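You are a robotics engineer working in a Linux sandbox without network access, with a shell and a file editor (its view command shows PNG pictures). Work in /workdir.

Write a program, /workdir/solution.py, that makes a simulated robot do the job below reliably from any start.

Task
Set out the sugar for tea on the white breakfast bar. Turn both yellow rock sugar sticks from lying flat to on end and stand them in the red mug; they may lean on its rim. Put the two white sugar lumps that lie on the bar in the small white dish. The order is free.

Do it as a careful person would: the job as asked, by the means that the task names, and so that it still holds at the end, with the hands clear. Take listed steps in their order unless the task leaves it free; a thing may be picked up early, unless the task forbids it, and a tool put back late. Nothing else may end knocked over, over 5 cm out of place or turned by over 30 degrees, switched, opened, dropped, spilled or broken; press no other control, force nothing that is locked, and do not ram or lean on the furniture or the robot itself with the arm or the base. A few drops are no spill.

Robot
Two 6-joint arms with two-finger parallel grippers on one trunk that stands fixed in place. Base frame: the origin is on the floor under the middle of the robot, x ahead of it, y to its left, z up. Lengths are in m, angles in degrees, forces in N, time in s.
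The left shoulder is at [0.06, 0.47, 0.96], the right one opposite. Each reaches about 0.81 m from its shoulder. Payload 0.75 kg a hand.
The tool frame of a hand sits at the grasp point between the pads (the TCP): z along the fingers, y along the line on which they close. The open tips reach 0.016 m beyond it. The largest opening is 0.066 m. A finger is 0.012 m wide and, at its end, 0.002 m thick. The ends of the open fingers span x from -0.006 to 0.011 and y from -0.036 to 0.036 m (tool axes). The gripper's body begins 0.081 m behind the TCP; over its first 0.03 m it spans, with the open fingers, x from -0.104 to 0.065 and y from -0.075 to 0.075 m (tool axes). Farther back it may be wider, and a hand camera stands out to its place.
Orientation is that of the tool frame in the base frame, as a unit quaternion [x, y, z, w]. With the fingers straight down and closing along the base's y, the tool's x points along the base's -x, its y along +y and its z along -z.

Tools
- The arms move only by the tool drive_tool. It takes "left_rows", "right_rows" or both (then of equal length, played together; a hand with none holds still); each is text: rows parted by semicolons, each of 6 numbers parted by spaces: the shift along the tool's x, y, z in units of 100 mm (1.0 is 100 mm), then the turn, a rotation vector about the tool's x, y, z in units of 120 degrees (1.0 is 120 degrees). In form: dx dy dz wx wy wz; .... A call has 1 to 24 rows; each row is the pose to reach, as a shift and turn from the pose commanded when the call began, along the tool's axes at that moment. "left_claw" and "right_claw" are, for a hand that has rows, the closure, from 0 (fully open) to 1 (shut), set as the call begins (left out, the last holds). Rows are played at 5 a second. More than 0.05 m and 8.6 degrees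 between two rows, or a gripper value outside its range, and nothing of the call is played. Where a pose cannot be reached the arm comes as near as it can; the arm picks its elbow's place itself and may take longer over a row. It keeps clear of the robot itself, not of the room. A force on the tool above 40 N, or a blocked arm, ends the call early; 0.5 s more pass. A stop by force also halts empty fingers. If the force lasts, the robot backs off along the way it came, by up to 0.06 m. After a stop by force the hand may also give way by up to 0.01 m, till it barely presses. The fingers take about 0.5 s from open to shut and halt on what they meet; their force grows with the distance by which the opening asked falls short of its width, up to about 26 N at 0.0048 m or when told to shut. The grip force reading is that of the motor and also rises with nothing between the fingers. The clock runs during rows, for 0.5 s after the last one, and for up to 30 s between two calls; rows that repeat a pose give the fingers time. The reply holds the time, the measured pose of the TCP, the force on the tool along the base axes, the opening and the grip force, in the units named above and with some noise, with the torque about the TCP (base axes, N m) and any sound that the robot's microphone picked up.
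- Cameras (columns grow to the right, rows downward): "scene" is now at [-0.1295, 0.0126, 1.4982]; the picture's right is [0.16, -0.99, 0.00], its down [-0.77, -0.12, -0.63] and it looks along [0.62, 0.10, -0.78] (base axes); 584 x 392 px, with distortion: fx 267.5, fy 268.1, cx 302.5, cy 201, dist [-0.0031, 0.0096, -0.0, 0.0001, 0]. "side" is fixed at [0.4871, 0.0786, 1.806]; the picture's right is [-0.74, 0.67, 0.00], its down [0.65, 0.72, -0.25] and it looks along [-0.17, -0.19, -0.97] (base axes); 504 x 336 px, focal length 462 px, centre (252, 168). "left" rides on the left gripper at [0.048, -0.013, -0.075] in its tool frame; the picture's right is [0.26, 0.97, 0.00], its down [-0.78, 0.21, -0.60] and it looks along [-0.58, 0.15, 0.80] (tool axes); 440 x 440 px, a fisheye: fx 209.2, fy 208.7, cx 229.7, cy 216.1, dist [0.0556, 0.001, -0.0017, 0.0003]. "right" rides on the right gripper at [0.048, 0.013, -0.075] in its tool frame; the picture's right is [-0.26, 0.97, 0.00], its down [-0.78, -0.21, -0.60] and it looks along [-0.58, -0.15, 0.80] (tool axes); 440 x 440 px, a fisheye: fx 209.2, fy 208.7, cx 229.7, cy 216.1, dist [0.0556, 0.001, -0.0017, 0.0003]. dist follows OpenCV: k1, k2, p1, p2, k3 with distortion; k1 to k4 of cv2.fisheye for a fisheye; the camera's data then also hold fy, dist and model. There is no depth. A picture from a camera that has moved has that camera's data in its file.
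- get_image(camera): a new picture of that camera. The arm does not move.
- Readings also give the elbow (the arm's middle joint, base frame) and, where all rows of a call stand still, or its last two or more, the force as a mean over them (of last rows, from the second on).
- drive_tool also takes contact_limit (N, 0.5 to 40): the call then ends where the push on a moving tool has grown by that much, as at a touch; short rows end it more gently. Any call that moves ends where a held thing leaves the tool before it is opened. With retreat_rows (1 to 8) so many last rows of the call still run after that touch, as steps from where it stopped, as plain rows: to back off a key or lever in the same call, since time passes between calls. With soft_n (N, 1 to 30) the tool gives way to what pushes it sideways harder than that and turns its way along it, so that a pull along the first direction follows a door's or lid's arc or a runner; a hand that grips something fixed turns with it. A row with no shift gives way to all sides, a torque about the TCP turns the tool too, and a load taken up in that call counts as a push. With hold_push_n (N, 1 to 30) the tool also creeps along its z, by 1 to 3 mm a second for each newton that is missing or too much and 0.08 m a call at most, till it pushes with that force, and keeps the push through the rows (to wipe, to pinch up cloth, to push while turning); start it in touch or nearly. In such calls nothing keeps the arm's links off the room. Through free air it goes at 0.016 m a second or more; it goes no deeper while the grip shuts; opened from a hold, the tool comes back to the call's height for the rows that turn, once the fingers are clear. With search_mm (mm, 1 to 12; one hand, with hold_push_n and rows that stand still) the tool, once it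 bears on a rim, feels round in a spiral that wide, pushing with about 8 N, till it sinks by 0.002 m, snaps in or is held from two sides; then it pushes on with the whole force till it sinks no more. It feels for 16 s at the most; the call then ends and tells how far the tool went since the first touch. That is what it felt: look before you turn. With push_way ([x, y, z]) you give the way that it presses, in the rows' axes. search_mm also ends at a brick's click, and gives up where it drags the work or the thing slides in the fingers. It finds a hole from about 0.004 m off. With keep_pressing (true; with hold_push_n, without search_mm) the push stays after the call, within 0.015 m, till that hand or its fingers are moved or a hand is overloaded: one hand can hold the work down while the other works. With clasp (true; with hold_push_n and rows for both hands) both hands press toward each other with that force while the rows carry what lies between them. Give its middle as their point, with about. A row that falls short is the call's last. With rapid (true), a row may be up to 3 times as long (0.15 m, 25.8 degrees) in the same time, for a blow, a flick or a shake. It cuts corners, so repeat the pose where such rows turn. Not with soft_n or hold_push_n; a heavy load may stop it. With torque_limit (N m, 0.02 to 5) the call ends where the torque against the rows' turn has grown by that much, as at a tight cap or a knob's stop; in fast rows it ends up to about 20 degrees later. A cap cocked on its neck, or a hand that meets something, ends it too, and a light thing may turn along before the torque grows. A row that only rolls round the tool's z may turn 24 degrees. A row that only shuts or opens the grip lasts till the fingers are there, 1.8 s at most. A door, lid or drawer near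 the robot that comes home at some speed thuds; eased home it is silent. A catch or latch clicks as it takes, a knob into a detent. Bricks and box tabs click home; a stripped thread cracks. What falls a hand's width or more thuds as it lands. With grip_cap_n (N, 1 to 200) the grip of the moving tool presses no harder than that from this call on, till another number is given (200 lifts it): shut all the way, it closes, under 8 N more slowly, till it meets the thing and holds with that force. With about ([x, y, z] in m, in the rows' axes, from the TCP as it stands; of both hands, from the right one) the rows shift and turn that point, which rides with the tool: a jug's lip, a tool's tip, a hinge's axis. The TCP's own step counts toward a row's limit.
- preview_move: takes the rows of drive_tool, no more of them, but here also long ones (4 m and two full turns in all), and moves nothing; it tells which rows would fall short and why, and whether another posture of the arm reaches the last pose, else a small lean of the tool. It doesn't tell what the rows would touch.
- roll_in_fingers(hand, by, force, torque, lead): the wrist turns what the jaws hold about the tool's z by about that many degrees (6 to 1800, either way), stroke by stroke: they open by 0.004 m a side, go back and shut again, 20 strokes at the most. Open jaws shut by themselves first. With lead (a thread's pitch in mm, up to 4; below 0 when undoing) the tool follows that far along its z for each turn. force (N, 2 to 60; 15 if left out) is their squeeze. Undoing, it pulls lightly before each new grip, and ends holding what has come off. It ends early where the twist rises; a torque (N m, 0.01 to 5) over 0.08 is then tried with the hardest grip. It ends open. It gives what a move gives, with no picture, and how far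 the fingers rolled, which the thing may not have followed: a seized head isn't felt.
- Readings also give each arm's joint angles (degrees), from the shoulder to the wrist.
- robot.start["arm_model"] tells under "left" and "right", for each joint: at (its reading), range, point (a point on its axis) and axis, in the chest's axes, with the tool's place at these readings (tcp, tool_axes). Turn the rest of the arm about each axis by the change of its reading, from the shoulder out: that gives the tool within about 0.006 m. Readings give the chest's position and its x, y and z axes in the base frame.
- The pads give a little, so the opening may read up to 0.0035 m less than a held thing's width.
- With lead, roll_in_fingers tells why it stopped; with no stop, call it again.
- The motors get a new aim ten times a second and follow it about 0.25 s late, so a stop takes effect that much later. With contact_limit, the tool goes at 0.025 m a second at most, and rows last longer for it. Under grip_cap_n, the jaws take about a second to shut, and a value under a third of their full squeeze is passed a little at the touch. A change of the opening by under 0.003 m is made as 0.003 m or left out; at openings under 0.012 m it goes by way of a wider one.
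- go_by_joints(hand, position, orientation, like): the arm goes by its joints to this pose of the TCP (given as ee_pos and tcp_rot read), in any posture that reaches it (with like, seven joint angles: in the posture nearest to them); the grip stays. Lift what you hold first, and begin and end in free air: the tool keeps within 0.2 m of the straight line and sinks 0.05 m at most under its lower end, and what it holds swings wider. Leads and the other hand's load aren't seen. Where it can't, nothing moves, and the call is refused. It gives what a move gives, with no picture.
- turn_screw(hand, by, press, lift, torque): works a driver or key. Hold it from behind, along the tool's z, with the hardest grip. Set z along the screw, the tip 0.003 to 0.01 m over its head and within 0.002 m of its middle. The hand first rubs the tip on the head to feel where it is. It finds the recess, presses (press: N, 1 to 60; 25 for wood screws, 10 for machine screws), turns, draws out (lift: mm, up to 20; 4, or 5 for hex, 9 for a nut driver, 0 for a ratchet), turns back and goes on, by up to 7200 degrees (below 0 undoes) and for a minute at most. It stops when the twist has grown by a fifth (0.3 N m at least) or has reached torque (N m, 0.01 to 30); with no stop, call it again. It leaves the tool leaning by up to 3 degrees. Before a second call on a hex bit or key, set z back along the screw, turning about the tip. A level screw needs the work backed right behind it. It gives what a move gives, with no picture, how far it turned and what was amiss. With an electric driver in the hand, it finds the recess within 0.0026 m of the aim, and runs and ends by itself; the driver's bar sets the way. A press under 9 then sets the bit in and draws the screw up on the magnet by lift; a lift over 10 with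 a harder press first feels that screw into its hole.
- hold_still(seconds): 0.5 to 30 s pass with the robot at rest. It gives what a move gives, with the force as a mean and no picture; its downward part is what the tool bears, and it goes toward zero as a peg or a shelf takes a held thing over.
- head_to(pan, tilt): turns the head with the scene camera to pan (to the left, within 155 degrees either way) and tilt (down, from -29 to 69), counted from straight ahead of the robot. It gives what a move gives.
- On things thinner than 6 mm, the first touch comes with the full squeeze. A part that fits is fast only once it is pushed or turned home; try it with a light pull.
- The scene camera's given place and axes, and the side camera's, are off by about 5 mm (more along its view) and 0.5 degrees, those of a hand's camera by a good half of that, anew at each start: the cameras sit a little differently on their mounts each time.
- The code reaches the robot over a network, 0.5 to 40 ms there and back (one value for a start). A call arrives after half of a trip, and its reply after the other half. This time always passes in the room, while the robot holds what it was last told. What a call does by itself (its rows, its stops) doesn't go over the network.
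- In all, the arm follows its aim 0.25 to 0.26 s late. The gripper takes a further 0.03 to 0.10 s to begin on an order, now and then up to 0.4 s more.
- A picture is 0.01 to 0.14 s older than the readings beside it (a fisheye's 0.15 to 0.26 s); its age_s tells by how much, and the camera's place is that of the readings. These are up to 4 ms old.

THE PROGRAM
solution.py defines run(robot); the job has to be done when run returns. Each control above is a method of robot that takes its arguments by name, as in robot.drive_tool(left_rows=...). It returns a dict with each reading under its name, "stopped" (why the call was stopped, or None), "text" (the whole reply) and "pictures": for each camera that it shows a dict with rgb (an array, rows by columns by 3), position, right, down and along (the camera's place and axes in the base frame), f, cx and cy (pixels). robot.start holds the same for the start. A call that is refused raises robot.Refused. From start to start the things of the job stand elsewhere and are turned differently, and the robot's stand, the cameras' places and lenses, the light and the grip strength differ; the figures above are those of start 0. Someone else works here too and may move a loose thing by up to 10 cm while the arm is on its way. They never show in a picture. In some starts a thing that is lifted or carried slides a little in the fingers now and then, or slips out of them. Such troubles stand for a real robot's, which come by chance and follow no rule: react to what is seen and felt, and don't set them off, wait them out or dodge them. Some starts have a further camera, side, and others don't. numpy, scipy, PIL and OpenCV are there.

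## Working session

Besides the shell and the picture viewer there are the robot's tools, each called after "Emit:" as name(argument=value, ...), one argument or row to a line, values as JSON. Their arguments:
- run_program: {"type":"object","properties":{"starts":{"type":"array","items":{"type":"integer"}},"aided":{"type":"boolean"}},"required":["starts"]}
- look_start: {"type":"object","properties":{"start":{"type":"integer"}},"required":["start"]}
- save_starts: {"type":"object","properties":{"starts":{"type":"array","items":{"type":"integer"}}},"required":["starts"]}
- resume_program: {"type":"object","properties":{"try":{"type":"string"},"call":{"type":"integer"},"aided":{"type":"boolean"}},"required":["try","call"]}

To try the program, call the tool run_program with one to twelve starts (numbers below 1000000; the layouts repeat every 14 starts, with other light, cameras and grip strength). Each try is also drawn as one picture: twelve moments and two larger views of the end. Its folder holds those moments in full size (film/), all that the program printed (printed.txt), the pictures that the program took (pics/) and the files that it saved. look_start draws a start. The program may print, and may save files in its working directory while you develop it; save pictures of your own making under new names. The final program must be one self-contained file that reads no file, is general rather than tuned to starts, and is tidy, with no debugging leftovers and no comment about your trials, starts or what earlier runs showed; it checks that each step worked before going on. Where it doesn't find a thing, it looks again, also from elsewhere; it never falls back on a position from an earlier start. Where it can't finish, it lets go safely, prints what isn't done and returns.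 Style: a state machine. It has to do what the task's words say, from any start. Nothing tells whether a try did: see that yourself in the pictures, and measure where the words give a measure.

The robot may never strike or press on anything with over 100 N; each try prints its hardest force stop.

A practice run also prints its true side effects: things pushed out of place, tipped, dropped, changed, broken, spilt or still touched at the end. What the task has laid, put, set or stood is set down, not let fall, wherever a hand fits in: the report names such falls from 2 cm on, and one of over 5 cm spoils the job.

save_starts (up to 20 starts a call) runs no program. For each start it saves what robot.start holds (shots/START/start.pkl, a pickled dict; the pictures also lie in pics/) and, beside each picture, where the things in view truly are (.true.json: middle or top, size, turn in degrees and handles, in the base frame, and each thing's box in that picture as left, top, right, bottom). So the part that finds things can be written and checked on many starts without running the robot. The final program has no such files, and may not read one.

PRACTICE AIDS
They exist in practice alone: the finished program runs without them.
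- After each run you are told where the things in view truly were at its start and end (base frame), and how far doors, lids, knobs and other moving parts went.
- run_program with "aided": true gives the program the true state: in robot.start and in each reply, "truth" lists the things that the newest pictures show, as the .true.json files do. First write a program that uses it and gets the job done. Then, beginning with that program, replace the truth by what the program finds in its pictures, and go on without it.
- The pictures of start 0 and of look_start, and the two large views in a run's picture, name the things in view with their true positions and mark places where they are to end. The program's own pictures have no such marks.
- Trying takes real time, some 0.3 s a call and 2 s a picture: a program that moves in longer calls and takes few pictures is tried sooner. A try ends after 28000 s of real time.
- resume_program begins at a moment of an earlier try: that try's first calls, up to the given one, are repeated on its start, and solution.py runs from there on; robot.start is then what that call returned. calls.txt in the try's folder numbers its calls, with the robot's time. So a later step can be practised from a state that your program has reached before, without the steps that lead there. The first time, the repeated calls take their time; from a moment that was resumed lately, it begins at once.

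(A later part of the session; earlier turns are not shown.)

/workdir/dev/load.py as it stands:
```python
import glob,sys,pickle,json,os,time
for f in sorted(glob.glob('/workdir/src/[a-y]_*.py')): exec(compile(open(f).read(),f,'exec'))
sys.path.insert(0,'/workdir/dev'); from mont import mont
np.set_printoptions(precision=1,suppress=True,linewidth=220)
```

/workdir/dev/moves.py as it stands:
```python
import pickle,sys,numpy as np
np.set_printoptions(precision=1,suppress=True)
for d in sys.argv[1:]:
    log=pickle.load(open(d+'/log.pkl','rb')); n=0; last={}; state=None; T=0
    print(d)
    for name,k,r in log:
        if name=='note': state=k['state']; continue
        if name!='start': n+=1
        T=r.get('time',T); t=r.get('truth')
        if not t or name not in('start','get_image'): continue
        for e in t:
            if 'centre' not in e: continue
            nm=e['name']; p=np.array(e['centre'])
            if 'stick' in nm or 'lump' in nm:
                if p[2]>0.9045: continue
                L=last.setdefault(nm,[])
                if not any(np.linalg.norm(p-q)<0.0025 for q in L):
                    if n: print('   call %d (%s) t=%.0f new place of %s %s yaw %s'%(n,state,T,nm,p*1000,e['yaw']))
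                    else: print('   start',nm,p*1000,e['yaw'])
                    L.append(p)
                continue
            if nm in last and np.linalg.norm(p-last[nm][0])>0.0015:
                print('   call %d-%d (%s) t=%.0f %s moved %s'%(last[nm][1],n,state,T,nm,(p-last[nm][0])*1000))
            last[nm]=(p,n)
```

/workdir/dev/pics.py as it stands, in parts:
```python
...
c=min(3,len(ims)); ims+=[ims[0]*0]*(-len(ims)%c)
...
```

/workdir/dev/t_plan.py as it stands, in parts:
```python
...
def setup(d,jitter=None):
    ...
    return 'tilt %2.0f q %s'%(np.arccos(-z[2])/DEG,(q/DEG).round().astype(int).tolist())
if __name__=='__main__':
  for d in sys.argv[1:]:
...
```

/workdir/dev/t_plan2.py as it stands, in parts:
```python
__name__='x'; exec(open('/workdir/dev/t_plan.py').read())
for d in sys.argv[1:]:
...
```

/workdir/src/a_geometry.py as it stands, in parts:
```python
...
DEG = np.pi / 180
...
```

View /tmp/m.png

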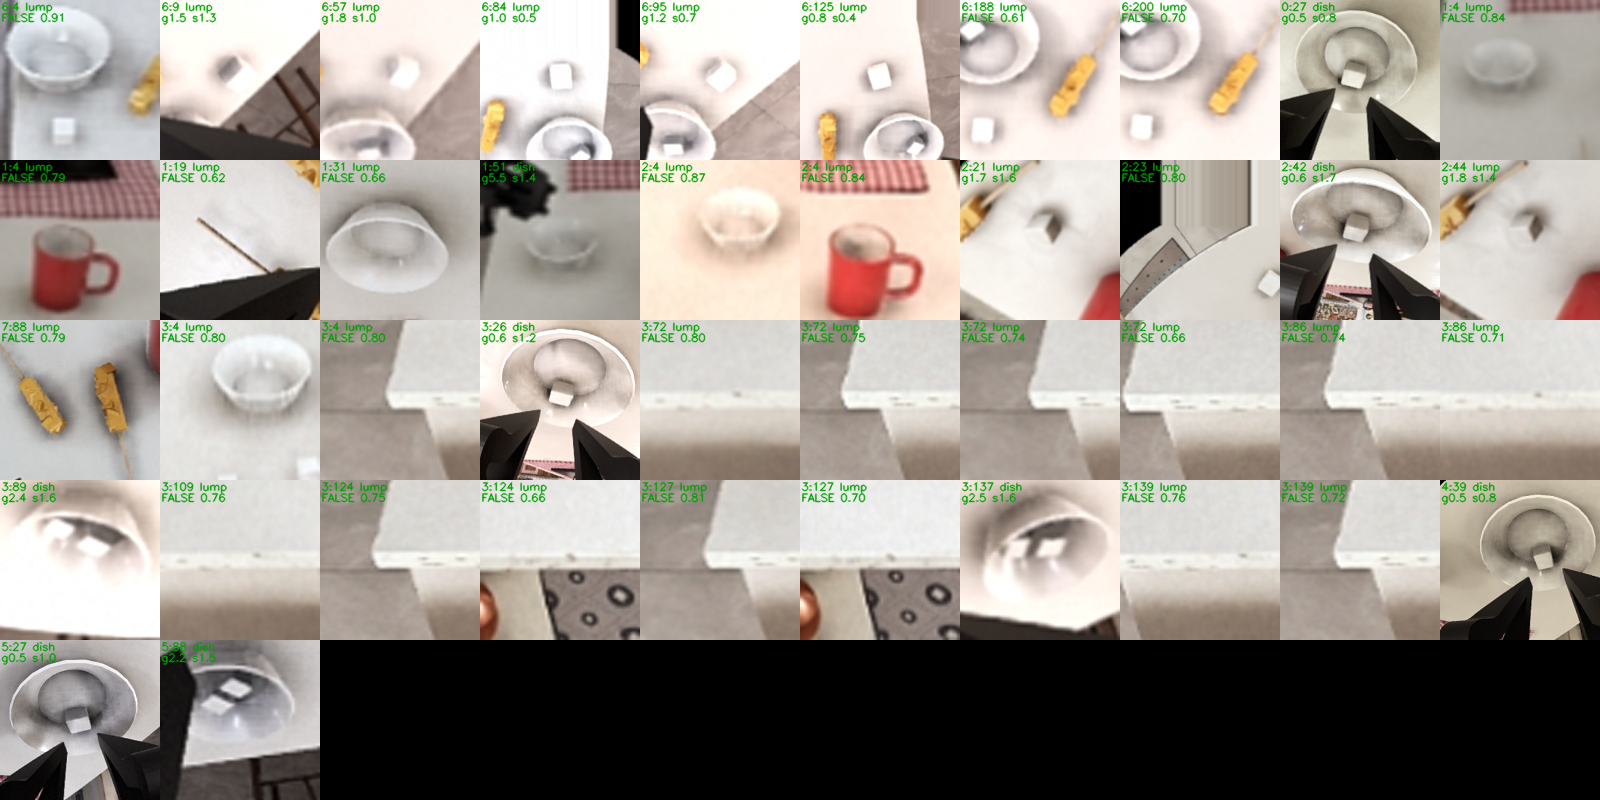

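Emit:
run_program(
  starts=[8,9,10,11,12,13],
  aided=true,
)

```text
start 8: the program ran to its end; ended at 305 s after 164 calls; force stops 0; side effects: none; picture: runs/014_start8/film.png
truly, at the start (base frame, m): rock sugar stick middle [0.416, -0.25, 0.903], turned 107.0 degrees; mug top [0.481, -0.346, 0.901], turned -153.0 degrees; rock sugar stick middle [0.389, -0.176, 0.903], turned -90.0 degrees; sugar lump middle [0.272, -0.072, 0.902], turned -61.0 degrees; ground walnut dish middle [0.499, -0.025, 0.911], turned -110.0 degrees; sugar lump middle [0.356, -0.138, 0.902], turned 39.0 degrees; mug middle [0.464, -0.355, 0.938], turned -153.0 degrees
truly, at the end (base frame, m): rock sugar stick middle [0.493, -0.349, 0.97], turned 77.0 degrees; mug top [0.481, -0.346, 0.901], turned -153.0 degrees; rock sugar stick middle [0.465, -0.349, 0.97], turned 76.0 degrees; sugar lump middle [0.509, -0.013, 0.906], turned -48.0 degrees; ground walnut dish middle [0.499, -0.025, 0.911], turned -110.0 degrees; sugar lump middle [0.492, -0.032, 0.906], turned 45.0 degrees; mug middle [0.464, -0.355, 0.938], turned -153.0 degrees
--l--- 1.5 
 18 down c0.6  tilt 10 left [-1.1 -0.6 -0.1] lag [ 1  1 -1] side 1
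 23 gras r --Hl-- 0.3 
 26 carr r -dH--- 0.7 
 29 set_ r -dH--- 0.3 
 33 down c0.5  tilt 30 left [ 0.4 -0.   0.2] lag [ 0  0 -1] side 1
[36 t=59] confirm right 2
 38 conf r -dH--- 0.1 
   holds [[10, 13]]
 plan 3 ('right', 0.3, True) 0.5s
[40 t=66] inspect right 3
 42 insp r -dHlss 1.0 
 44 gras r --Hl-- 0.1 
 48 down c0.3  tilt 0 left [ 0.6 -0.2  0.4] lag [0 0 0] side 1
 53 gras r --HH-- 0.0 
 56 carr r -dHH-- 0.1 
 59 set_ r -dHH-- 0.2 
 62 down c0.5  tilt 20 left [0.4 0.4 0.6] lag [-4  1  1] side 1
[65 t=107] confirm right 3
 67 conf r -dHH-- 0.2 
   holds [[-6, -6], [10, 11]]
 plan 4 ('right', 1.5, True) 1.4s
[69 t=114] inspect right 4
 71 insp r m-HHss 2.3 
 73 gras r --HHs- 0.1 
 77 down c1.6  tilt 25 left [-0.2  0.7 -0.7] lag [ 1  0 -1] side 1
 82 gras r --HHH- 0.0 
 86 carr r m-HHH- 1.2 
   holds []
   refit [-1.1  0.   2.2] -2
 89 set_ r --HHH- 0.0 
 97 down c2.2  tilt 65 left [0.3 0.1 1.1] lag [-2  0  0 -1  1 -1  0  1] side 1
[101 t=173] confirm right 4
 103 conf r m-HHHs 0.2 
   holds [[12, -3, 12, -3]]
 plan 5 ('right', 3.9, True) 4.0s
[105 t=181] inspect right 5
 108 insp r -dHHHs 0.7 
 110 gras r --HHHs 0.3 
 115 down c3.9  tilt 30 left [-0.  -0.2  0.4] lag [1 0 1] side 2
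   !! call 118 drive_tool STOPPED stopped in row 5 (right hand): the held thing left the tool; the commanded pose is now the measured one | time: 210.7 / left_ee_pos: [0.2479, 0.5004, 1.1481] / left_tcp_rot: [-0.113, 0.978, -0.02, 0.175] / left_contact_force: [0.2, -0.4, -0.4] / left_wrist_torque: [0.02, -0.01, 0.02] / left_grip_width: 0.066 / left_f
grasp: stopped in row 5 (right hand): the held thing left the tool; the commanded pose is now the measured one
[119 t=211] recover right 5
 122 surv h mdHHHs 0.5 [('stick', [423, -176])]
 plan 5 ('right', 4.3, True) 4.0s
[122 t=218] inspect right 5
 124 insp r -dHHHs 0.4 
 126 gras r --HHHs 0.0 
 131 down c4.4  tilt 35 left [-0.1 -0.1 -0.4] lag [-1  0  1] side 1
 136 gras r --HHHH 0.0 
 141 carr r m-HHHH 0.4 
   holds [[9, 0, 9, 0]]
   refit [-1.4  0.   2. ] -2
 144 set_ r m-HHHH 0.2 
   holds []
 152 down c6.7  tilt 55 left [-0.3 -0.2 -0.8] lag [ 1 -1  0  0  0  0  1 -1] side 1
[156 t=288] confirm right 5
 158 conf r mdHHHH 0.4 
   holds [[12, -3, 12, -3], [-15, -3, -31, -7]]
[160 t=295] review  5
[160 t=295] confirm right 
 162 conf r -dHHHH 0.3 
   holds [[-8, -6], [10, 11]]
Done: both sticks stand in the mug and both lumps lie in the dish.
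t 305.0

start 9: the program ran to its end; ended at 277 s after 154 calls; force stops 0; side effects: none; picture: runs/014_start9/film.png
truly, at the start (base frame, m): rock sugar stick middle [0.512, -0.275, 0.903], turned -95.0 degrees; mug top [0.709, -0.117, 0.901], turned 59.0 degrees; rock sugar stick middle [0.458, -0.18, 0.903], turned 85.0 degrees; sugar lump middle [0.38, 0.028, 0.902], turned 40.0 degrees; ground walnut dish middle [0.55, 0.101, 0.911], turned -110.0 degrees; sugar lump middle [0.463, 0.185, 0.902], turned -142.0 degrees
truly, at the end (base frame, m): rock sugar stick middle [0.699, -0.1, 0.97], turned 104.0 degrees; mug top [0.709, -0.117, 0.901], turned 59.0 degrees; rock sugar stick middle [0.713, -0.129, 0.97], turned 134.0 degrees; sugar lump middle [0.565, 0.09, 0.906], turned 52.0 degrees; ground walnut dish middle [0.55, 0.101, 0.911], turned -110.0 degrees; sugar lump middle [0.543, 0.108, 0.906], turned -131.0 degrees
 5 surv h mdllss 1.4 [('mug', [710, -124]), ('dish', [548, 93]), ('lump', [381, 21]), ('lump', [462, 177]), ('stick', [424, -185]), ('stick', [553, -288])]
 plan 2 ('left', 0.6, True) 0.8s
[5 t=9] inspect left 2
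 7 insp l -d---- 5.2 
 9 insp l -dll-- 8.2 
 11 gras l --l--- 1.7 
 18 down c0.5  tilt 10 left [-1.5 -1.  -0.4] lag [ 1  1 -1] side 1
 23 gras l --H--- 0.0 
 26 carr l -dH--- 0.9 
 29 set_ l -dH--- 0.7 
 35 down c0.3  tilt 20 left [0.4 0.4 2.8] lag [-2 -1 -3] side 1
[38 t=62] confirm left 2
 40 conf l -dH--- 0.2 
   holds [[14, -11]]
 plan 3 ('left', 0.3, True) 0.1s
[42 t=69] inspect left 3
 44 insp l -dHl-- 0.5 
 46 gras l -?Hl-- 0.2 
 50 down c0.3  tilt 0 left [-1.  -0.2  0.1] lag [0 0 0] side 1
 55 gras l --HH-- 0.0 
 58 carr l -dHH-- 0.1 
 61 set_ l -dHH-- 0.5 
 65 down c0.5  tilt 20 left [ 0.6  0.4 -0.6] lag [1 2 1] side 1
[68 t=110] confirm left 3
 70 conf l -dHH-- 0.1 
   holds [[14, -11], [-6, 6]]
 plan 4 ('right', 2.4, True) 1.5s
[72 t=116] inspect right 4
 74 insp r m-HH-- 1.8 
 76 insp r --HHss 2.2 
 78 gras r --HHs- 1.8 
 83 down c2.3  tilt 10 left [0.7 0.2 0.4] lag [ 0  1 -3] side 1
   refit [-1.6  0.   7. ] -6
 88 gras r --HHH- 0.0 
   refit [ 0.9  0.  -3.5] 3
 91 carr r m-HHH- 1.6 
   holds []
 94 set_ r --HHH- 0.0 
 105 down c2.1  tilt 77 left [-0.1  0.1 -1.9] lag [ 2  0  0 -1  2  1  1 -2] side 3
[109 t=183] confirm right 4
 111 conf r m-HHH- 1.0 
   holds [[9, -9, 2, -13]]
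 plan 5 ('right', 4.7, True) 4.8s
[113 t=192] inspect right 5
 116 insp r --HHHs 0.2 
 118 gras r --HHHs 0.3 
 122 down c4.7  tilt 20 left [-0.1  1.2  0.1] lag [-1  0  0] side 1
 127 gras r --HHHH 0.0 
   refit [-1.8  0.   4.4] -4
 131 carr r m-HHHH 0.4 
   holds [[9, -9, 2, -13]]
 134 set_ r --HHHH 0.0 
 142 down c4.7  tilt 71 left [-0.3  0.3 -0.1] lag [ 5 -2  2 -1  2  1 -3  0] side 2
[146 t=258] confirm right 5
 148 conf r m-HHHH 0.6 
   holds [[-15, 12, -15, 12], [3, -15, -5, -15]]
[150 t=267] review  5
[150 t=267] confirm left 
 152 conf l -dHHHH 0.1 
   holds [[14, -11], [-5, 6]]
Done: both sticks stand in the mug and both lumps lie in the dish.
t 277.3

start 10: the program ran to its end; ended at 359 s after 172 calls; force stops 6, the hardest at 40 N; side effects: none; picture: runs/014_start10/film.png
truly, at the start (base frame, m): rock sugar stick middle [0.439, -0.16, 0.903], turned -90.0 degrees; mug top [0.517, -0.256, 0.901], turned 145.0 degrees; rock sugar stick middle [0.455, -0.107, 0.903], turned 69.0 degrees; sugar lump middle [0.511, -0.048, 0.902], turned 71.0 degrees; ground walnut dish middle [0.615, -0.063, 0.911], turned 89.0 degrees; sugar lump middle [0.477, 0.134, 0.902], turned 8.0 degrees; mug middle [0.502, -0.245, 0.938], turned 145.0 degrees
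truly, at the end (base frame, m): rock sugar stick middle [0.528, -0.257, 0.97], turned 145.0 degrees; mug top [0.517, -0.256, 0.901], turned 145.0 degrees; rock sugar stick middle [0.499, -0.253, 0.97], turned 66.0 degrees; sugar lump middle [0.627, -0.049, 0.906], turned 28.0 degrees; ground walnut dish middle [0.613, -0.059, 0.911], turned 89.0 degrees; sugar lump middle [0.607, -0.056, 0.906], turned 44.0 degrees; mug middle [0.502, -0.245, 0.938], turned 145.0 degrees
the commanded pose is now the measured one
[120 t=267] recover left 2
   !! call 122 drive_tool STOPPED stopped in row 3 (left hand): the force on the tool passed its limit at 40 N (the readings are from after the stop); the commanded pose is now the measured one | time: 269.6 / left_ee_pos: [0.5867, -0.0158, 0.9934] / left_tcp_rot: [0.32, 0.857, -0.156, 0.373] / left_contact_force: [-28.0, 24.2, -6.2] / left_wrist_torque: [-0.13, -0.21, -0.01] / left_grip_width: 0.0657 / l
survey: stopped in row 3 (left hand): the force on the tool passed its limit at 40 N (the readings are from after the stop); the commanded pose is now the measured one
[123 t=270] recover left 2
   !! call 125 drive_tool STOPPED stopped in row 3 (left hand): the force on the tool passed its limit at 40 N (the readings are from after the stop); the commanded pose is now the measured one | time: 273.1 / left_ee_pos: [0.5837, -0.0098, 1.0054] / left_tcp_rot: [0.317, 0.861, -0.149, 0.37] / left_contact_force: [-27.0, 23.7, -8.0] / left_wrist_torque: [-0.21, -0.31, 0.0] / left_grip_width: 0.0657 / lef
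survey: stopped in row 3 (left hand): the force on the tool passed its limit at 40 N (the readings are from after the stop); the commanded pose is now the measured one
[126 t=274] recover left 2
   !! call 128 drive_tool STOPPED stopped in row 3 (left hand): the force on the tool passed its limit at 40 N (the readings are from after the stop); the commanded pose is now the measured one | time: 276.5 / left_ee_pos: [0.5814, -0.0065, 1.0156] / left_tcp_rot: [0.317, 0.865, -0.143, 0.361] / left_contact_force: [-27.1, 24.4, -9.4] / left_wrist_torque: [-0.23, -0.36, 0.02] / left_grip_width: 0.0657 / l
survey: stopped in row 3 (left hand): the force on the tool passed its limit at 40 N (the readings are from after the stop); the commanded pose is now the measured one
[129 t=277] recover left 2
 plan 5 ('right', 8.0, True) 2.0s
[132 t=284] inspect right 5
 134 insp r --HHHs 1.0 
 136 gras r --HHHs 0.1 
 141 down c8.0  tilt 0 left [ 0.6  0.  -0.4] lag [-4 -1  1] side 1
 146 gras r -dHHHH 2.0 
 149 carr r mdHHHH 0.8 
   holds []
 152 set_ r --HHHH 0.0 
 160 down c6.7  tilt 90 left [-0.1  0.4 -0.6] lag [ 2  1  1  0  0 -1  1 -1] side 1
[164 t=338] confirm right 5
 166 conf r mdHHHH 0.9 
   holds [[6, -3, 14, -1], [-18, 3, -18, 3]]
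[168 t=348] review  5
[168 t=348] confirm right 
 170 conf r -dHHHH 0.8 
   holds [[-8, 4], [15, 11]]
Done: both sticks stand in the mug and both lumps lie in the dish.
t 358.6

start 11: the program ran to its end; ended at 286 s after 158 calls; force stops 0; side effects: none; picture: runs/014_start11/film.png
truly, at the start (base frame, m): rock sugar stick middle [0.396, -0.281, 0.903], turned 168.0 degrees; mug top [0.563, -0.344, 0.901], turned -2.0 degrees; rock sugar stick middle [0.424, -0.139, 0.903], turned -117.0 degrees; sugar lump middle [0.459, -0.016, 0.902], turned 130.0 degrees; ground walnut dish middle [0.415, 0.104, 0.911], turned 117.0 degrees; sugar lump middle [0.388, -0.013, 0.902], turned -109.0 degrees; mug middle [0.582, -0.345, 0.938], turned -2.0 degrees
truly, at the end (base frame, m): rock sugar stick middle [0.575, -0.349, 0.97], turned 134.0 degrees; mug top [0.563, -0.344, 0.901], turned -2.0 degrees; rock sugar stick middle [0.55, -0.342, 0.97], turned 74.0 degrees; sugar lump middle [0.423, 0.117, 0.906], turned 148.0 degrees; ground walnut dish middle [0.415, 0.104, 0.911], turned 117.0 degrees; sugar lump middle [0.418, 0.091, 0.906], turned -164.0 degrees; mug middle [0.582, -0.345, 0.938], turned -2.0 degrees
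 5 surv h mdllss 2.7 [('mug', [564, -348]), ('dish', [416, 98]), ('lump', [461, -21]), ('lump', [390, -17]), ('stick', [391, -321]), ('stick', [462, -158])]
 plan 2 ('right', 1.1, True) 0.2s
[5 t=7] inspect right 2
 8 insp r -d---- 6.9 
 10 insp r -dll-- 4.0 
 12 gras r --ll-- 1.7 
 16 down c1.1  tilt 20 left [-0.2 -0.5  0.8] lag [ 0 -1  1] side 1
 21 gras r --Hl-- 0.3 
 24 carr r -dH--- 0.8 
 27 set_ r -dH--- 0.3 
 30 down c0.9  tilt 40 left [0.3 0.4 0.4] lag [0 0 0] side 1
[33 t=56] confirm right 2
 35 conf r -dH--- 0.2 
   holds [[8, 13]]
 plan 3 ('left', 1.1, True) 0.7s
[37 t=64] inspect left 3
 39 insp l -dH--- 5.1 
 41 insp l -dHl-- 1.1 
 43 gras l -dHl-- 0.8 
 50 down c1.0  tilt 10 left [-0.4  0.1  0.4] lag [ 3 -7 -1] side 1
 55 gras l -dHH-- 0.3 
 59 carr l -dHH-- 1.6 
 62 set_ l -dHH-- 0.3 
 68 down c1.3  tilt 0 left [ 0.4 -0.4 -0.2] lag [4 2 4] side 1
[71 t=120] confirm left 3
 73 conf l -dHH-- 0.1 
   holds [[8, 12], [3, -11]]
 plan 4 ('right', 1.4, True) 3.1s
[75 t=127] inspect right 4
 77 insp r m-HHss 3.8 
 79 gras r --HHs- 0.2 
 83 down c1.4  tilt 30 left [ 0.5 -0.5 -0.8] lag [ 0 -1 -1] side 1
 88 gras r --HHH- 0.0 
 91 carr r m-HHH- 0.3 
   holds []
   refit [-2.6  0.  -1.5] 0
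 94 set_ r --HHH- 0.0 
 102 down c2.3  tilt 60 left [ 0.5 -0.1 -0.7] lag [-1  0  0  0  1 -1 -1 -1] side 1
[106 t=186] confirm right 4
 108 conf r m-HHH- 0.3 
   holds [[6, -9, 13, -5]]
 plan 5 ('right', 4.1, True) 5.1s
[110 t=194] inspect right 5
 113 insp r --HHHs 0.4 
 115 gras r --HHHs 0.1 
 119 down c4.1  tilt 30 left [-0.7 -0.5  0.1] lag [1 0 0] side 1
 124 gras r --HHHH 0.0 
   refit [-4.   0.   6.1] -6
 128 carr r m-HHHH 0.3 
   holds [[12, 0, 6, -6]]
   refit [ 2.1  0.  -3. ] 3
 131 set_ r m-HHHH 0.3 
   holds []
 142 down c5.5  tilt 59 left [-0.  -0.9 -1.2] lag [ 1  0  0  0  1  1  1 -1] side 3
[146 t=262] confirm right 5
 148 conf r m-HHHH 0.2 
   holds [[9, -6, 9, -6]]
 150 conf r m-HHHH 0.1 
   holds [[12, -6, 12, -6]]
 152 conf r m-HHHH 1.5 
   holds [[-15, -3, -11, 4], [15, 0, 11, -7]]
[154 t=276] review  5
[154 t=276] confirm left 
 156 conf l -dHHHH 0.1 
   holds [[4, -12], [8, 12]]
Done: both sticks stand in the mug and both lumps lie in the dish.
t 285.7

start 12: the program ran to its end; ended at 381 s after 198 calls; force stops 0; side effects: none; picture: runs/014_start12/film.png
truly, at the start (base frame, m): rock sugar stick middle [0.444, -0.046, 0.903], turned -95.0 degrees; mug top [0.638, -0.012, 0.901], turned -60.0 degrees; rock sugar stick middle [0.41, 0.068, 0.903], turned -54.0 degrees; sugar lump middle [0.5, 0.15, 0.902], turned -64.0 degrees; ground walnut dish middle [0.587, 0.127, 0.911], turned -93.0 degrees; sugar lump middle [0.382, 0.175, 0.902], turned -106.0 degrees; mug middle [0.647, -0.028, 0.938], turned -60.0 degrees
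truly, at the end (base frame, m): rock sugar stick middle [0.645, -0.013, 0.97], turned 127.0 degrees; mug top [0.638, -0.012, 0.901], turned -60.0 degrees; rock sugar stick middle [0.621, -0.015, 0.97], turned 128.0 degrees; sugar lump middle [0.603, 0.118, 0.906], turned -29.0 degrees; ground walnut dish middle [0.587, 0.127, 0.911], turned -93.0 degrees; sugar lump middle [0.578, 0.132, 0.906], turned -123.0 degrees
, -10]]
 plan 3 ('left', 0.5, True) 0.4s
[47 t=87] inspect left 3
 49 insp l -dHls- 0.4 
 51 gras l --Hl-- 0.1 
 55 down c0.5  tilt 0 left [ 0.1  0.5 -0.7] lag [ 0  1 -1] side 1
 60 gras l --HH-- 0.0 
 63 carr l -?HH-- 0.0 
 66 carr l -dHH-- 0.3 
 69 set_ l -dHH-- 0.2 
 75 down c0.9  tilt 20 left [-0.7 -0.4  0. ] lag [-2  1 -3] side 2
[78 t=136] confirm left 3
 80 conf l -dHHs- 0.3 
   holds [[-10, 6], [15, -10]]
 plan 4 ('right', 2.2, True) 6.2s
[82 t=143] inspect right 4
 84 insp r mdHH-- 8.7 
 87 insp r --HHss 1.3 
 89 gras r --HHss 1.1 
 95 down c2.3  tilt 25 left [-0.5 -0.1 -0.3] lag [-1  3  1] side 1
 100 gras r --HHHs 0.1 
   !! call 101 drive_tool STOPPED stopped in row 9 (right hand): the held thing left the tool; the commanded pose is now the measured one | time: 188.6 / left_ee_pos: [0.2506, 0.5002, 1.1427] / left_tcp_rot: [0.083, 0.984, 0.0, 0.158] / left_contact_force: [2.0, -1.3, 1.8] / left_wrist_torque: [0.07, 0.02, 0.04] / left_grip_width: 0.0656 / left_finge
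carry: stopped in row 9 (right hand): the held thing left the tool; the commanded pose is now the measured one
[102 t=189] recover right 4
 105 surv h mdHHss 0.2 [('stick', [438, 83])]
 plan 5 ('right', 2.0, True) 4.2s
[105 t=196] inspect right 5
 107 insp r -dHH-s 2.2 
 109 gras r --HH-s 0.6 
 113 down c2.1  tilt 25 left [-0.6 -0.6  0.2] lag [1 1 0] side 1
 118 gras r --HHsH 0.0 
   refit [-4.7  0.   8.4] -8
 122 carr r m-HH-H 0.3 
   holds []
 125 set_ r --HH-H 0.0 
 136 down c4.1  tilt 62 left [ 0.1  0.7 -1.7] lag [ 4  4 -1  1  1  0 -3  1] side 1
[140 t=264] confirm right 5
 142 conf r mdHH-H 0.3 
   holds [[12, 3, 6, -3]]
 plan 4 ('right', 5.7, True) 9.7s
[144 t=272] inspect right 4
 147 insp r --HHsH 0.6 
 149 gras r --HHsH 0.2 
 153 down c5.4  tilt 30 left [0.5 0.2 0.4] lag [-1 -1  0] side 1
   refit [-2.6  0.   4.1] -4
 158 gras r --HHHH 0.0 
   refit [-1.4  0.   2. ] -2
 162 carr r m-HHHH 0.6 
   holds [[12, 3, 6, -3]]
 165 set_ r m-HHHH 1.1 
   holds []
set_down: the arm fell short
[169 t=332] recover right 4
 173 carr r m-HHHH 0.3 
   holds [[3, -3, 18, 5]]
   refit [ 2.1  0.  -3. ] 3
 176 set_ r m-HHHH 0.3 
   holds []
 186 down c11.0  tilt 59 left [ 0.6 -0.6 -0.4] lag [-7 -2  1 -2  0  8  1  1  1] side 2
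[190 t=364] confirm right 4
 192 conf r mdHHHH 0.4 
   holds [[12, 3, 6, -3], [-21, 0, -13, -2]]
[194 t=372] review  4
[194 t=372] confirm left 
 196 conf l -dHHHH 0.1 
   holds [[16, -10], [-9, 5]]
Done: both sticks stand in the mug and both lumps lie in the dish.
t 381.3

start 13: the program ran to its end; ended at 281 s after 156 calls; force stops 0; side effects: none; picture: runs/014_start13/film.png
truly, at the start (base frame, m): rock sugar stick middle [0.416, -0.23, 0.903], turned -158.0 degrees; mug top [0.538, -0.287, 0.901], turned 5.0 degrees; rock sugar stick middle [0.438, -0.11, 0.903], turned 84.0 degrees; sugar lump middle [0.392, 0.104, 0.902], turned -128.0 degrees; ground walnut dish middle [0.486, 0.098, 0.911], turned -57.0 degrees; sugar lump middle [0.45, -0.007, 0.902], turned -59.0 degrees; mug middle [0.557, -0.285, 0.938], turned 5.0 degrees
truly, at the end (base frame, m): rock sugar stick middle [0.539, -0.275, 0.97], turned 61.0 degrees; mug top [0.538, -0.287, 0.901], turned 5.0 degrees; rock sugar stick middle [0.529, -0.302, 0.97], turned 160.0 degrees; sugar lump middle [0.498, 0.088, 0.906], turned -131.0 degrees; ground walnut dish middle [0.486, 0.098, 0.911], turned -57.0 degrees; sugar lump middle [0.476, 0.106, 0.906], turned -41.0 degrees; mug middle [0.557, -0.285, 0.938], turned 5.0 degrees
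 5 surv h mdllss 5.9 [('mug', [524, -281]), ('dish', [472, 97]), ('lump', [380, 104]), ('lump', [438, -6]), ('stick', [420, -260]), ('stick', [391, -103])]
 plan 2 ('left', 0.1, True) 0.2s
[5 t=9] inspect left 2
 7 insp l -d-l-s 9.8 
 9 insp l -dll-s 3.8 
 11 gras l -dl--- 0.4 
 15 down c0.1  tilt 0 left [ 0.8 -0.2  0.8] lag [0 1 1] side 1
 20 gras l --H--- 0.0 
 23 carr l -dHl-s 0.1 
 26 set_ l -dH?-- 0.1 
 32 down c0.2  tilt 10 left [-0.   0.3 -0.9] lag [ 1 -2  2] side 1
[35 t=58] confirm left 2
 37 conf l -dHl-s 0.3 
   holds [[13, -10]]
 plan 3 ('left', 0.5, True) 1.4s
[39 t=65] inspect left 3
 41 insp l -dHl-- 0.1 
 43 gras l --Hl-- 0.1 
 48 down c0.5  tilt 20 left [ 1.  -0.   0.3] lag [-1  3  2] side 2
 53 gras l --HH-- 0.0 
 56 carr l -dHH-s 0.1 
 59 set_ l -dHH-- 0.1 
 63 down c0.4  tilt 10 left [-0.7  0.1 -0.6] lag [ 0 -1 -1] side 1
[66 t=107] confirm left 3
 68 conf l -dHH-s 0.6 
   holds [[11, -9], [-10, 8]]
 plan 4 ('right', 1.4, True) 3.4s
[70 t=114] inspect right 4
 72 insp r m-HH-- 4.3 
 74 insp r --HHs- 8.9 
 76 gras r --HHs- 0.1 [('stick', [471, -259])]
[76 t=136] inspect right 4
 78 insp r mdHHss 6.1 
 80 gras r --HHs- 0.8 
 85 down c1.8  tilt 25 left [-0.1  0.1 -0.7] lag [0 0 1] side 1
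   refit [ 1.7  0.  -3.9] 3
 90 gras r --HHH- 0.0 
   refit [-3.8  0.   1.4] -2
 94 carr r m-HHH- 0.7 
   holds []
 97 set_ r --HHH- 0.0 
 105 down c2.5  tilt 66 left [-0.6  0.3 -0.2] lag [2 2 1 0 0 0 1 0] side 2
[109 t=197] confirm right 4
 111 conf r m-HHH- 0.5 
   holds [[-3, 9, 4, 13]]
 plan 5 ('right', 6.4, True) 1.5s
[113 t=206] inspect right 5
 115 insp r --HHHs 0.5 
 117 gras r --HHHs 0.1 
 124 down c6.4  tilt 0 left [ 0.1  0.6 -1.5] lag [ 1 -1  1] side 1
 129 gras r --HHHH 0.0 
 132 carr r m-HHHH 0.6 
   holds [[21, 6, -11, 15]]
 136 set_ r --HHHH 0.0 
 144 down c6.5  tilt 90 left [0.1 0.3 0.9] lag [-3 -1  0  0  0  0  0  1] side 1
[148 t=263] confirm right 5
 150 conf r m-HHHH 0.2 
   holds [[-3, 6, 3, 12], [-12, -18, -5, -14]]
[152 t=272] review  5
[152 t=272] confirm left 
 154 conf l -dHHHH 0.4 
   holds [[11, -9], [-11, 9]]
Done: both sticks stand in the mug and both lumps lie in the dish.
t 281.3
```

```bash
cd /workdir && cut -c1-150 runs/014_start10/printed.txt | head -90; python3 dev/moves.py runs/014_start*
```

```text
 5 surv h mdllss 4.0 [('mug', [516, -255]), ('dish', [615, -63]), ('lump', [480, 134]), ('lump', [513, -47]), ('stick', [479, -158]), ('stick', [422, 
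 plan 2 ('left', 9.6, False) 17.2s
 plan 3 ('right', 1.8, True) 0.4s
[5 t=8] inspect right 3
 7 insp r -d---- 3.0 
 9 insp r -dll-- 7.9 
 11 gras r -d-l-- 3.8 
 18 down c1.4  tilt 20 left [-0.4 -0.2  0.2] lag [ 1 -3 -2] side 1
 23 gras r -d-H-- 1.2 
 26 carr r -d-H-- 3.4 
 29 set_ r -?-H-- 0.0 
 35 down c1.0  tilt 45 left [0.3 0.4 1.6] lag [1 0 2] side 0
[38 t=79] confirm right 3
 40 conf r -d-H-- 0.1 
   holds [[14, 11]]
 plan 2 ('left', 10.2, True) 23.4s
 plan 4 ('right', 1.7, True) 2.9s
 plan 5 ('right', 3.9, True) 1.1s
[42 t=87] inspect right 4
 45 insp r mdlHs- 6.4 
 47 gras r ---Hs- 0.6 
 54 down c1.7  tilt 30 left [ 0.7 -0.2  1.4] lag [ 0 -1  2] side 1
   refit [-1.2  0.   2.1] -2
 59 gras r ---HH- 0.0 
   refit [-2.5  0.  -1.6] 0
 63 carr r m--HHs 2.3 
   holds []
   refit [2.5 0.  1.6] 0
 66 set_ r ---HH- 0.0 
 74 down c1.9  tilt 58 left [0.6 1.  0. ] lag [ 1  0  0  0 -1  0  0  0] side 1
[78 t=182] confirm right 4
 80 conf r md-HH- 0.4 
   holds [[6, -3, 14, -1]]
 plan 2 ('left', 10.5, True) 17.2s
 plan 5 ('right', 7.9, True) 2.3s
[82 t=190] inspect left 2
 84 insp l -?-HH- 0.0 
 86 insp l --lHH- 5.2 
 88 gras l --lHH- 0.3 
 92 down c9.8  tilt 10 left [-0.4 -1.1  0.2] lag [ 2 -1  0] side 1
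 97 gras l --HHH- 0.0 
 100 carr l -dHHH- 5.7 
 103 set_ l --HHH- 0.0 
 109 down c9.8  tilt 55 left [-0.9 -0.5  1.8] lag [2 0 2] side 2
[112 t=258] confirm left 2
   !! call 113 drive_tool STOPPED stopped in row 3 (left hand): the force on the tool passed its limit at 40 N (the readings are from after the stop);
confirm: stopped in row 3 (left hand): the force on the tool passed its limit at 40 N (the readings are from after the stop); the commanded pose is no
[114 t=260] recover left 2
   !! call 116 drive_tool STOPPED stopped in row 3 (left hand): the force on the tool passed its limit at 40 N (the readings are from after the stop);
survey: stopped in row 3 (left hand): the force on the tool passed its limit at 40 N (the readings are from after the stop); the commanded pose is now
[117 t=263] recover left 2
   !! call 119 drive_tool STOPPED stopped in row 3 (left hand): the force on the tool passed its limit at 40 N (the readings are from after the stop);
survey: stopped in row 3 (left hand): the force on the tool passed its limit at 40 N (the readings are from after the stop); the commanded pose is now
[120 t=267] recover left 2
   !! call 122 drive_tool STOPPED stopped in row 3 (left hand): the force on the tool passed its limit at 40 N (the readings are from after the stop);
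survey: stopped in row 3 (left hand): the force on the tool passed its limit at 40 N (the readings are from after the stop); the commanded pose is now
[123 t=270] recover left 2
   !! call 125 drive_tool STOPPED stopped in row 3 (left hand): the force on the tool passed its limit at 40 N (the readings are from after the stop);
survey: stopped in row 3 (left hand): the force on the tool passed its limit at 40 N (the readings are from after the stop); the commanded pose is now
[126 t=274] recover left 2
   !! call 128 drive_tool STOPPED stopped in row 3 (left hand): the force on the tool passed its limit at 40 N (the readings are from after the stop);
survey: stopped in row 3 (left hand): the force on the tool passed its limit at 40 N (the readings are from after the stop); the commanded pose is now
[129 t=277] recover left 2
 plan 5 ('right', 8.0, True) 2.0s
[132 t=284] inspect right 5
 134 insp r --HHHs 1.0 
 136 gras r --HHHs 0.1 
 141 down c8.0  tilt 0 left [ 0.6  0.  -0.4] lag [-4 -1  1] side 1
 146 gras r -dHHHH 2.0 
 149 carr r mdHHHH 0.8 
   holds []
 152 set_ r --HHHH 0.0 
 160 down c6.7  tilt 90 left [-0.1  0.4 -0.6] lag [ 2  1  1  0  0 -1  1 -1] side 1
[164 t=338] confirm right 5
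 166 conf r mdHHHH 0.9 
   holds [[6, -3, 14, -1], [-18, 3, -18, 3]]
[168 t=348] review  5
[168 t=348] confirm right 
 170 conf r -dHHHH 0.8 
   holds [[-8, 4], [15, 11]]
Done: both sticks stand in the mug and both lumps lie in the dish.
t 358.6
runs/014_start10
   start rock sugar stick [ 439. -160.  903.] -90.0
   start rock sugar stick [ 455. -107.  903.] 69.0
   start sugar lump [511. -48. 902.] 71.0
   start sugar lump [477. 134. 902.] 8.0
   call 103-110 (set_down) t=254 ground walnut dish moved [0. 1. 2.]
   call 110-132 (set_down) t=284 ground walnut dish moved [-2.  3. -2.]
runs/014_start11
   start rock sugar stick [ 396. -281.  903.] 168.0
   start rock sugar stick [ 424. -139.  903.] -117.0
   start sugar lump [459. -16. 902.] 130.0
   start sugar lump [388. -13. 902.] -109.0
runs/014_start12
   start rock sugar stick [444. -46. 903.] -95.0
   start rock sugar stick [410.  68. 903.] -54.0
   start sugar lump [500. 150. 902.] -64.0
   start sugar lump [382. 175. 902.] -106.0
   call 105 (grasp) t=196 new place of rock sugar stick [412.  56. 903.] yaw -50.0
runs/014_start13
   start rock sugar stick [ 416. -230.  903.] -158.0
   start rock sugar stick [ 438. -110.  903.] 84.0
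   start sugar lump [392. 104. 902.] -128.0
   start sugar lump [450.  -7. 902.] -59.0
   call 76 (inspect) t=136 new place of rock sugar stick [ 457. -224.  903.] yaw -156.0
runs/014_start8
   start rock sugar stick [ 416. -250.  903.] 107.0
   start rock sugar stick [ 389. -176.  903.] -90.0
   start sugar lump [272. -72. 902.] -61.0
   start sugar lump [ 356. -138.  902.] 39.0
runs/014_start9
   start rock sugar stick [ 512. -275.  903.] -95.0
   start rock sugar stick [ 458. -180.  903.] 85.0
   start sugar lump [380.  28. 902.] 40.0
   start sugar lump [463. 185. 902.] -142.0
```

```bash
cd /workdir && OMP_NUM_THREADS=1 python3 dev/steps.py runs/014_start12 159 190 | cut -c1-220;  OMP_NUM_THREADS=1 python3 dev/pics.py runs/014_start12 161 164 172 175 187 192
```

```text
159 t315.2 tip [464.6 -18.1 992.9] row [-69.9 -53.7 -48.4] F [-10.3, -14.9, -4.2] open 2.0 q [ 52.7  27.2  69.6 -21.   51.1 -38.1] {}
160 t319.5 tip [ 613.1 -100.1 1039.6] row [  -9.4 -149.8  -88.2] F [-16.0, -11.6, -4.4] open 2.0 q [ 37.   36.7  47.2 -16.6  55.   25.5] {}
163 t324.2 tip [ 613.5  -18.4 1100.3] row [-43.8  66.5  59.3] F [7.3, 4.4, 6.4] open 2.0 q [38.5 42.4 32.9 -0.6 47.3  2.3] {}
166 t327.5 tip [ 614.5  -16.2 1084.2] row [  3.2   0.9 -18.2] F [-12.7, -8.8, -4.4] open 2.0 q [38.3 42.1 36.3  0.4 44.7  1.4] {}
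167 t329.3 tip [ 616.4  -16.6 1068.1] row [-2.6 -3.2 10.9] F [23.4, 19.1, 5.8] open 2.0 q [38.2 41.9 39.6  0.2 41.9  1.9] {}
168 t331.2 tip [ 617.7  -16.3 1057. ] row [-0.4 -0.2 -7.4] F [18.7, 14.9, 2.3] open 2.0 q [38.3 41.4 42.9 -0.4 38.5  2.6] {}
169 t332.0 tip [ 617.1  -16.7 1050.3] row go_by_joints F [4.1, 2.4, 5.2] open 2.0 q [38.3 41.6 43.5 -0.5 38.6  2.6] {}
170 t333.8 tip [ 615.9  -18.3 1093.8] row [-5.  -0.7 50.1] F [-24.4, -18.9, -10.4] open 2.0 q [38.3 43.3 32.2 -0.3 47.8  2.8] {}
171 t337.2 tip [ 616.5  -99.8 1036. ] row [-35.2 -83.8 -45.3] F [-3.8, -1.6, 2.4] open 2.0 q [ 36.7  40.3  40.3 -14.7  60.7  23.5] {}
174 t342.4 tip [ 611.8  -17.2 1095.6] row [-52.5  62.1  59.3] F [4.3, 4.5, 6.9] open 2.0 q [38.5 42.4 33.5  0.  47.5  2.1] {}
177 t346.0 tip [ 616.1  -13.1 1074.5] row [  6.5   3.8 -20.5] F [-11.9, -8.4, -1.0] open 2.0 q [38.5 43.9 34.4 -0.  45.8  2.1] {}
178 t347.5 tip [ 618.6  -13.5 1068.8] row [-5.1 -4.2 21.7] F [28.1, 21.4, 7.9] open 2.0 q [38.5 43.2 37.2 -0.8 42.8  3. ] {}
179 t349.3 tip [ 616.6  -13.1 1059.4] row [ -0.9  -0.2 -10.9] F [22.8, 17.7, 5.0] open 2.0 q [38.5 42.2 41.  -0.1 40.1  2.2] {}
180 t351.0 tip [ 616.9  -15.3 1044.5] row [  0.8  -0.9 -12.2] F [25.6, 19.6, 5.2] open 2.0 q [38.5 41.4 45.2 -0.8 36.7  2.7] {}
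181 t352.6 tip [ 616.   -15.6 1035.5] row [  0.8   0.9 -13.2] F [7.0, 4.2, -3.3] open 2.0 q [38.5 41.1 47.4 -0.9 34.9  3. ] {}
182 t354.3 tip [ 616.5  -13.8 1031.1] row [  3.7   2.  -31.6] F [1.3, 0.0, 4.9] open 2.0 q [38.6 41.1 48.7 -1.  32.9  3. ] {}
183 t355.9 tip [ 616.6  -13.1 1023.9] row [ 0.7  0.  -7.5] F [-2.5, -2.2, 2.7] open 2.0 q [38.5 41.5 49.  -0.5 32.5  2.9] {}
184 t357.6 tip [ 615.8  -13.1 1012.6] row [  0.8  -0.8 -12. ] F [3.2, 3.3, 5.0] open 2.0 q [38.5 41.5 51.2 -0.2 30.4  2.7] {}
185 t359.4 tip [ 616.2  -12.9 1001. ] row [  0.8  -0.2 -12.3] F [3.0, 2.1, 5.6] open 2.0 q [38.5 41.9 52.7 -0.2 28.5  2.7] {}
186 t360.4 tip [616.9 -14.5 999.5] row [ 1.  -2.6 -1.8] F [-3.3, -2.5, 2.3] open 2.0 q [38.5 41.9 52.8 -1.2 28.7  3.4] {}
189 t362.4 tip [616.7 -15.1 997.7] row [0. 0. 0.] F [-4.3, -2.3, 1.0] open 18.0 q [38.4 42.  52.7 -1.  29.   3.3] {}
190 t364.1 tip [ 588.   -39.9 1020. ] row [-34.7 -25.9  47.6] F [19.8, 15.2, 1.7] open 18.0 q [38.5 31.8 66.5 -2.3 25.5  4.6] {}
```

View /tmp/m.png

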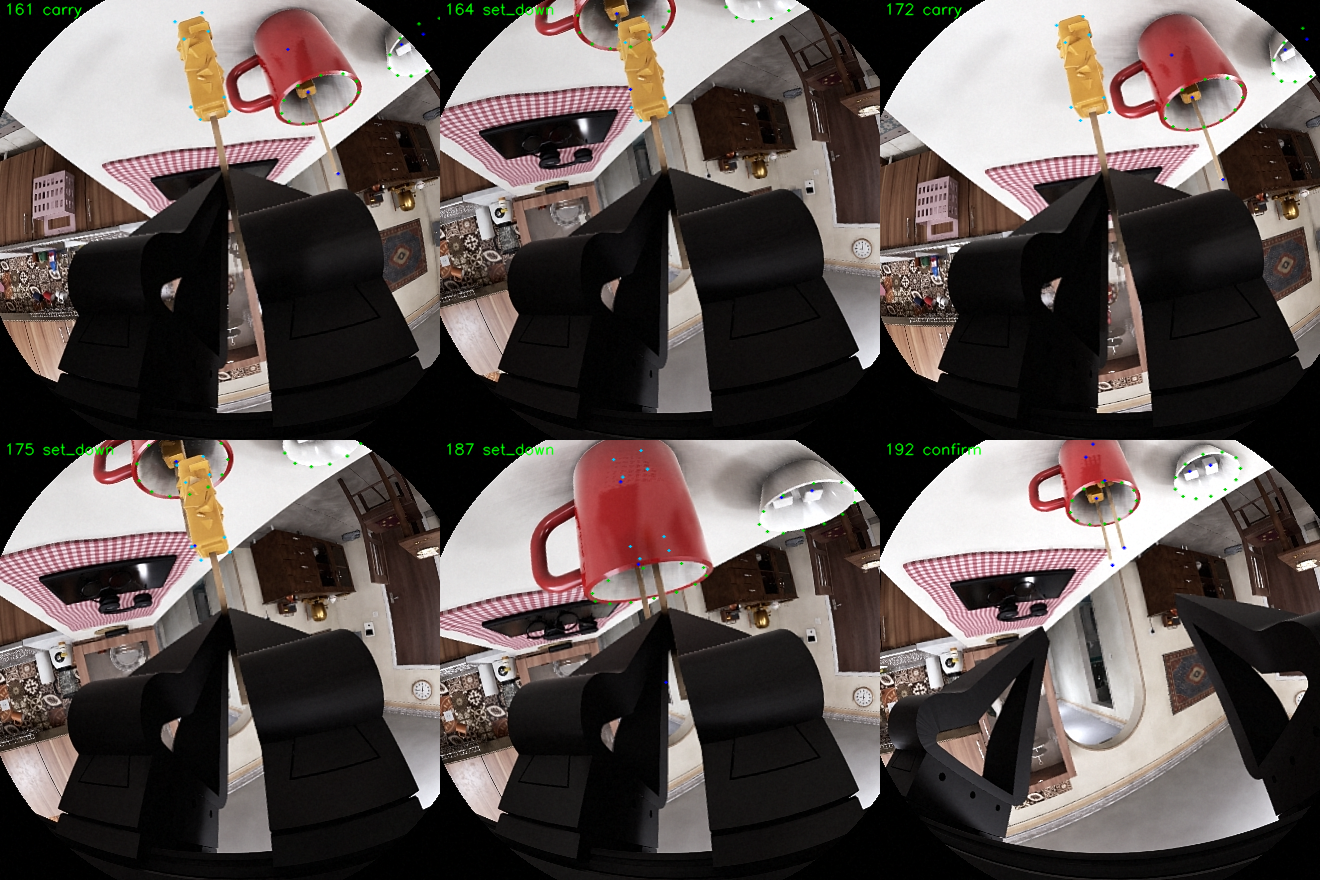

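```bash
cd /workdir && OMP_NUM_THREADS=1 python3 dev/steps.py runs/014_start10 98 131 | cut -c1-220;  OMP_NUM_THREADS=1 python3 dev/pics.py runs/014_start10 84 99 102 110 29 40; python3 - <<'E'
exec(open('/workdir/dev/t_plan.py').read().replace("__main__","x"))
W,P=setup('0'); c=P['left'].chain; print(c.crook/DEG,c.upper,c.fore,c.hand)
E
```

```text
98 t239.7 tip [ 594.6  -23.3 1027.4] row [112.9   9.2 159.7] F [-24.4, 22.3, -6.3] open 18.6 q [42.  42.6 44.9  3.8 35.7 -0.6] {}
101 t244.2 tip [611.4 -51.6 948.2] row [ 18.1 -22.7 -80.2] F [-27.9, 26.4, -2.9] open 18.6 q [42.8 54.9 36.6  3.6 32.2 -0.4] {}
104 t248.2 tip [607.9 -55.2 940.2] row [  0.9   2.  -15.3] F [6.2, -5.7, 6.9] open 18.6 q [42.8 55.8 36.5  3.1 31.7 -0.3] {}
105 t250.0 tip [607.6 -55.5 929.5] row [  0.3   1.1 -10.2] F [6.5, -6.9, 5.9] open 18.6 q [42.9 56.  38.1  3.1 29.9 -0.3] {'dish1': 10.7, 'lump3': 14.5}
106 t251.5 tip [607.2 -56.6 922.4] row [ 0.5  1.2 -9.4] F [6.7, -7.0, 7.6] open 18.6 q [42.9 56.2 39.3  3.7 28.1 -0.6] {'dish1': 4.9, 'lump3': 9.3}
107 t252.5 tip [607.9 -57.  922.4] row [ 1.4  3.5 -3. ] F [16.0, -15.7, 7.4] open 18.6 q [42.9 56.2 39.5  3.6 27.5 -0.7] {'dish1': 5.3, 'lump3': 8.7}
108 t253.5 tip [605.8 -54.7 921.1] row [-0.   2.3 -2.2] F [-8.9, 7.1, 6.1] open 18.6 q [42.9 55.8 40.   3.  28.4  0.1] {'dish1': 2.9, 'lump3': 10.2}
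109 t254.4 tip [607.  -55.  921.7] row [ 2.2 -0.1 -0.4] F [9.4, -9.5, 8.4] open 18.6 q [42.8 55.9 39.9  3.4 28.  -0.4] {'dish1': 4.0, 'lump3': 9.5}
111 t256.4 tip [609.  -55.1 921.6] row [0. 0. 0.] F [19.1, -17.6, 11.1] open 26.7 q [42.8 55.9 40.5  2.9 26.6 -0.1] {'dish1': 3.2, 'lump3': 7.1}
112 t258.1 tip [607.2 -55.3 963.1] row [-5.2 -7.5 76.2] F [-3.8, 2.6, -5.3] open 26.7 q [42.7 55.3 33.2  3.8 35.3 -0.9] {}
113 t259.2 tip [600.9 -46.6 969.5] row [-67.3  73.6  95.8] F [-24.0, 22.6, -4.3] open 65.7 q [42.6 52.7 35.8  3.9 37.4 -1. ] {}
114 t260.0 tip [600.8 -46.2 961.9] row go_by_joints F [6.3, -4.9, 5.8] open 65.7 q [42.5 53.2 36.   4.2 37.4 -1.3] {}
115 t261.6 tip [601.2 -44.5 966.4] row [ 0.2 -0.9  9.7] F [-28.6, 25.9, -5.6] open 65.7 q [42.5 54.3 32.3  3.4 41.3 -0.8] {}
116 t262.7 tip [597.5 -39.3 963.4] row [-340.4  511.   206.9] F [-20.6, 17.1, -2.2] open 65.7 q [42.6 52.3 36.2  2.7 40.2 -0.1] {}
117 t263.4 tip [596.7 -39.2 958.2] row go_by_joints F [4.4, -4.4, 7.0] open 65.7 q [42.6 52.5 36.5  2.8 40.1 -0.2] {}
118 t265.0 tip [597.  -37.6 970.6] row [-0.5 -2.2 20.9] F [-25.4, 24.2, -6.6] open 65.7 q [42.6 53.3 32.3  2.2 44.3  0.2] {}
119 t266.1 tip [593.3 -30.5 972.8] row [-337.8  505.4  205.3] F [-26.3, 23.8, -5.4] open 65.7 q [42.5 50.6 36.6  1.6 43.3  0.8] {}
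120 t266.9 tip [592.7 -30.3 961.8] row go_by_joints F [9.3, -7.8, 6.7] open 65.7 q [42.6 51.5 36.5  1.6 43.7  0.7] {}
121 t268.5 tip [594.8 -29.4 979.9] row [-0.1 -2.5 19.3] F [-23.0, 22.0, -5.7] open 65.7 q [42.6 52.6 30.8  1.  48.3  0.9] {}
122 t269.6 tip [591.7 -25.1 977.1] row [-335.1  497.9  183.6] F [-28.0, 24.2, -6.2] open 65.7 q [42.6 50.7 34.7  0.6 46.9  1.4] {}
123 t270.4 tip [591.6 -25.1 971.7] row go_by_joints F [0.9, 0.0, 5.1] open 65.7 q [42.6 51.  35.   0.6 46.7  1.4] {}
124 t271.9 tip [591.  -24.5 990.8] row [-0.6 -2.3 25.8] F [-27.1, 24.4, -7.8] open 65.7 q [42.6 51.7 30.   0.6 51.   1.1] {}
125 t273.1 tip [589.  -18.5 989.2] row [-339.8  499.   173.5] F [-27.0, 23.7, -8.0] open 65.7 q [42.6 49.1 35.  -0.4 48.8  2.3] {}
126 t273.8 tip [588.6 -18.3 984.4] row go_by_joints F [4.5, -3.6, 6.5] open 65.7 q [42.6 49.4 35.1 -0.4 49.   2.2] {}
127 t275.4 tip [589.8 -18.5 999.4] row [-0.5 -2.6 26.7] F [10.4, -9.9, 5.5] open 65.7 q [42.6 52.1 26.9 -0.4 55.1  2. ] {}
128 t276.5 tip [586.9 -14.5 999.4] row [-335.2  494.   161.7] F [-27.1, 24.4, -9.4] open 65.7 q [42.6 49.6 31.6 -0.8 53.1  2.5] {}
129 t277.3 tip [586.  -13.9 990. ] row go_by_joints F [8.1, -8.8, 7.1] open 65.7 q [42.6 50.1 31.9 -0.8 53.4  2.6] {}
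130 t278.8 tip [ 585.6  -12.9 1012.6] row [-1.9 -1.8 25. ] F [-24.0, 23.0, -8.2] open 65.7 q [42.7 51.2 25.6 -1.1 58.1  2.6] {}
131 t284.2 tip [ 254.5  498.6 1132.8] row [-490.    71.5  357.1] F [3.5, -0.5, -9.0] open 65.7 q [-15.8 -40.9 109.    8.4  92.3   2.2] {}
11.23150522041217 0.3058256692954337 0.30000643326435517 0.19981466412653504
```

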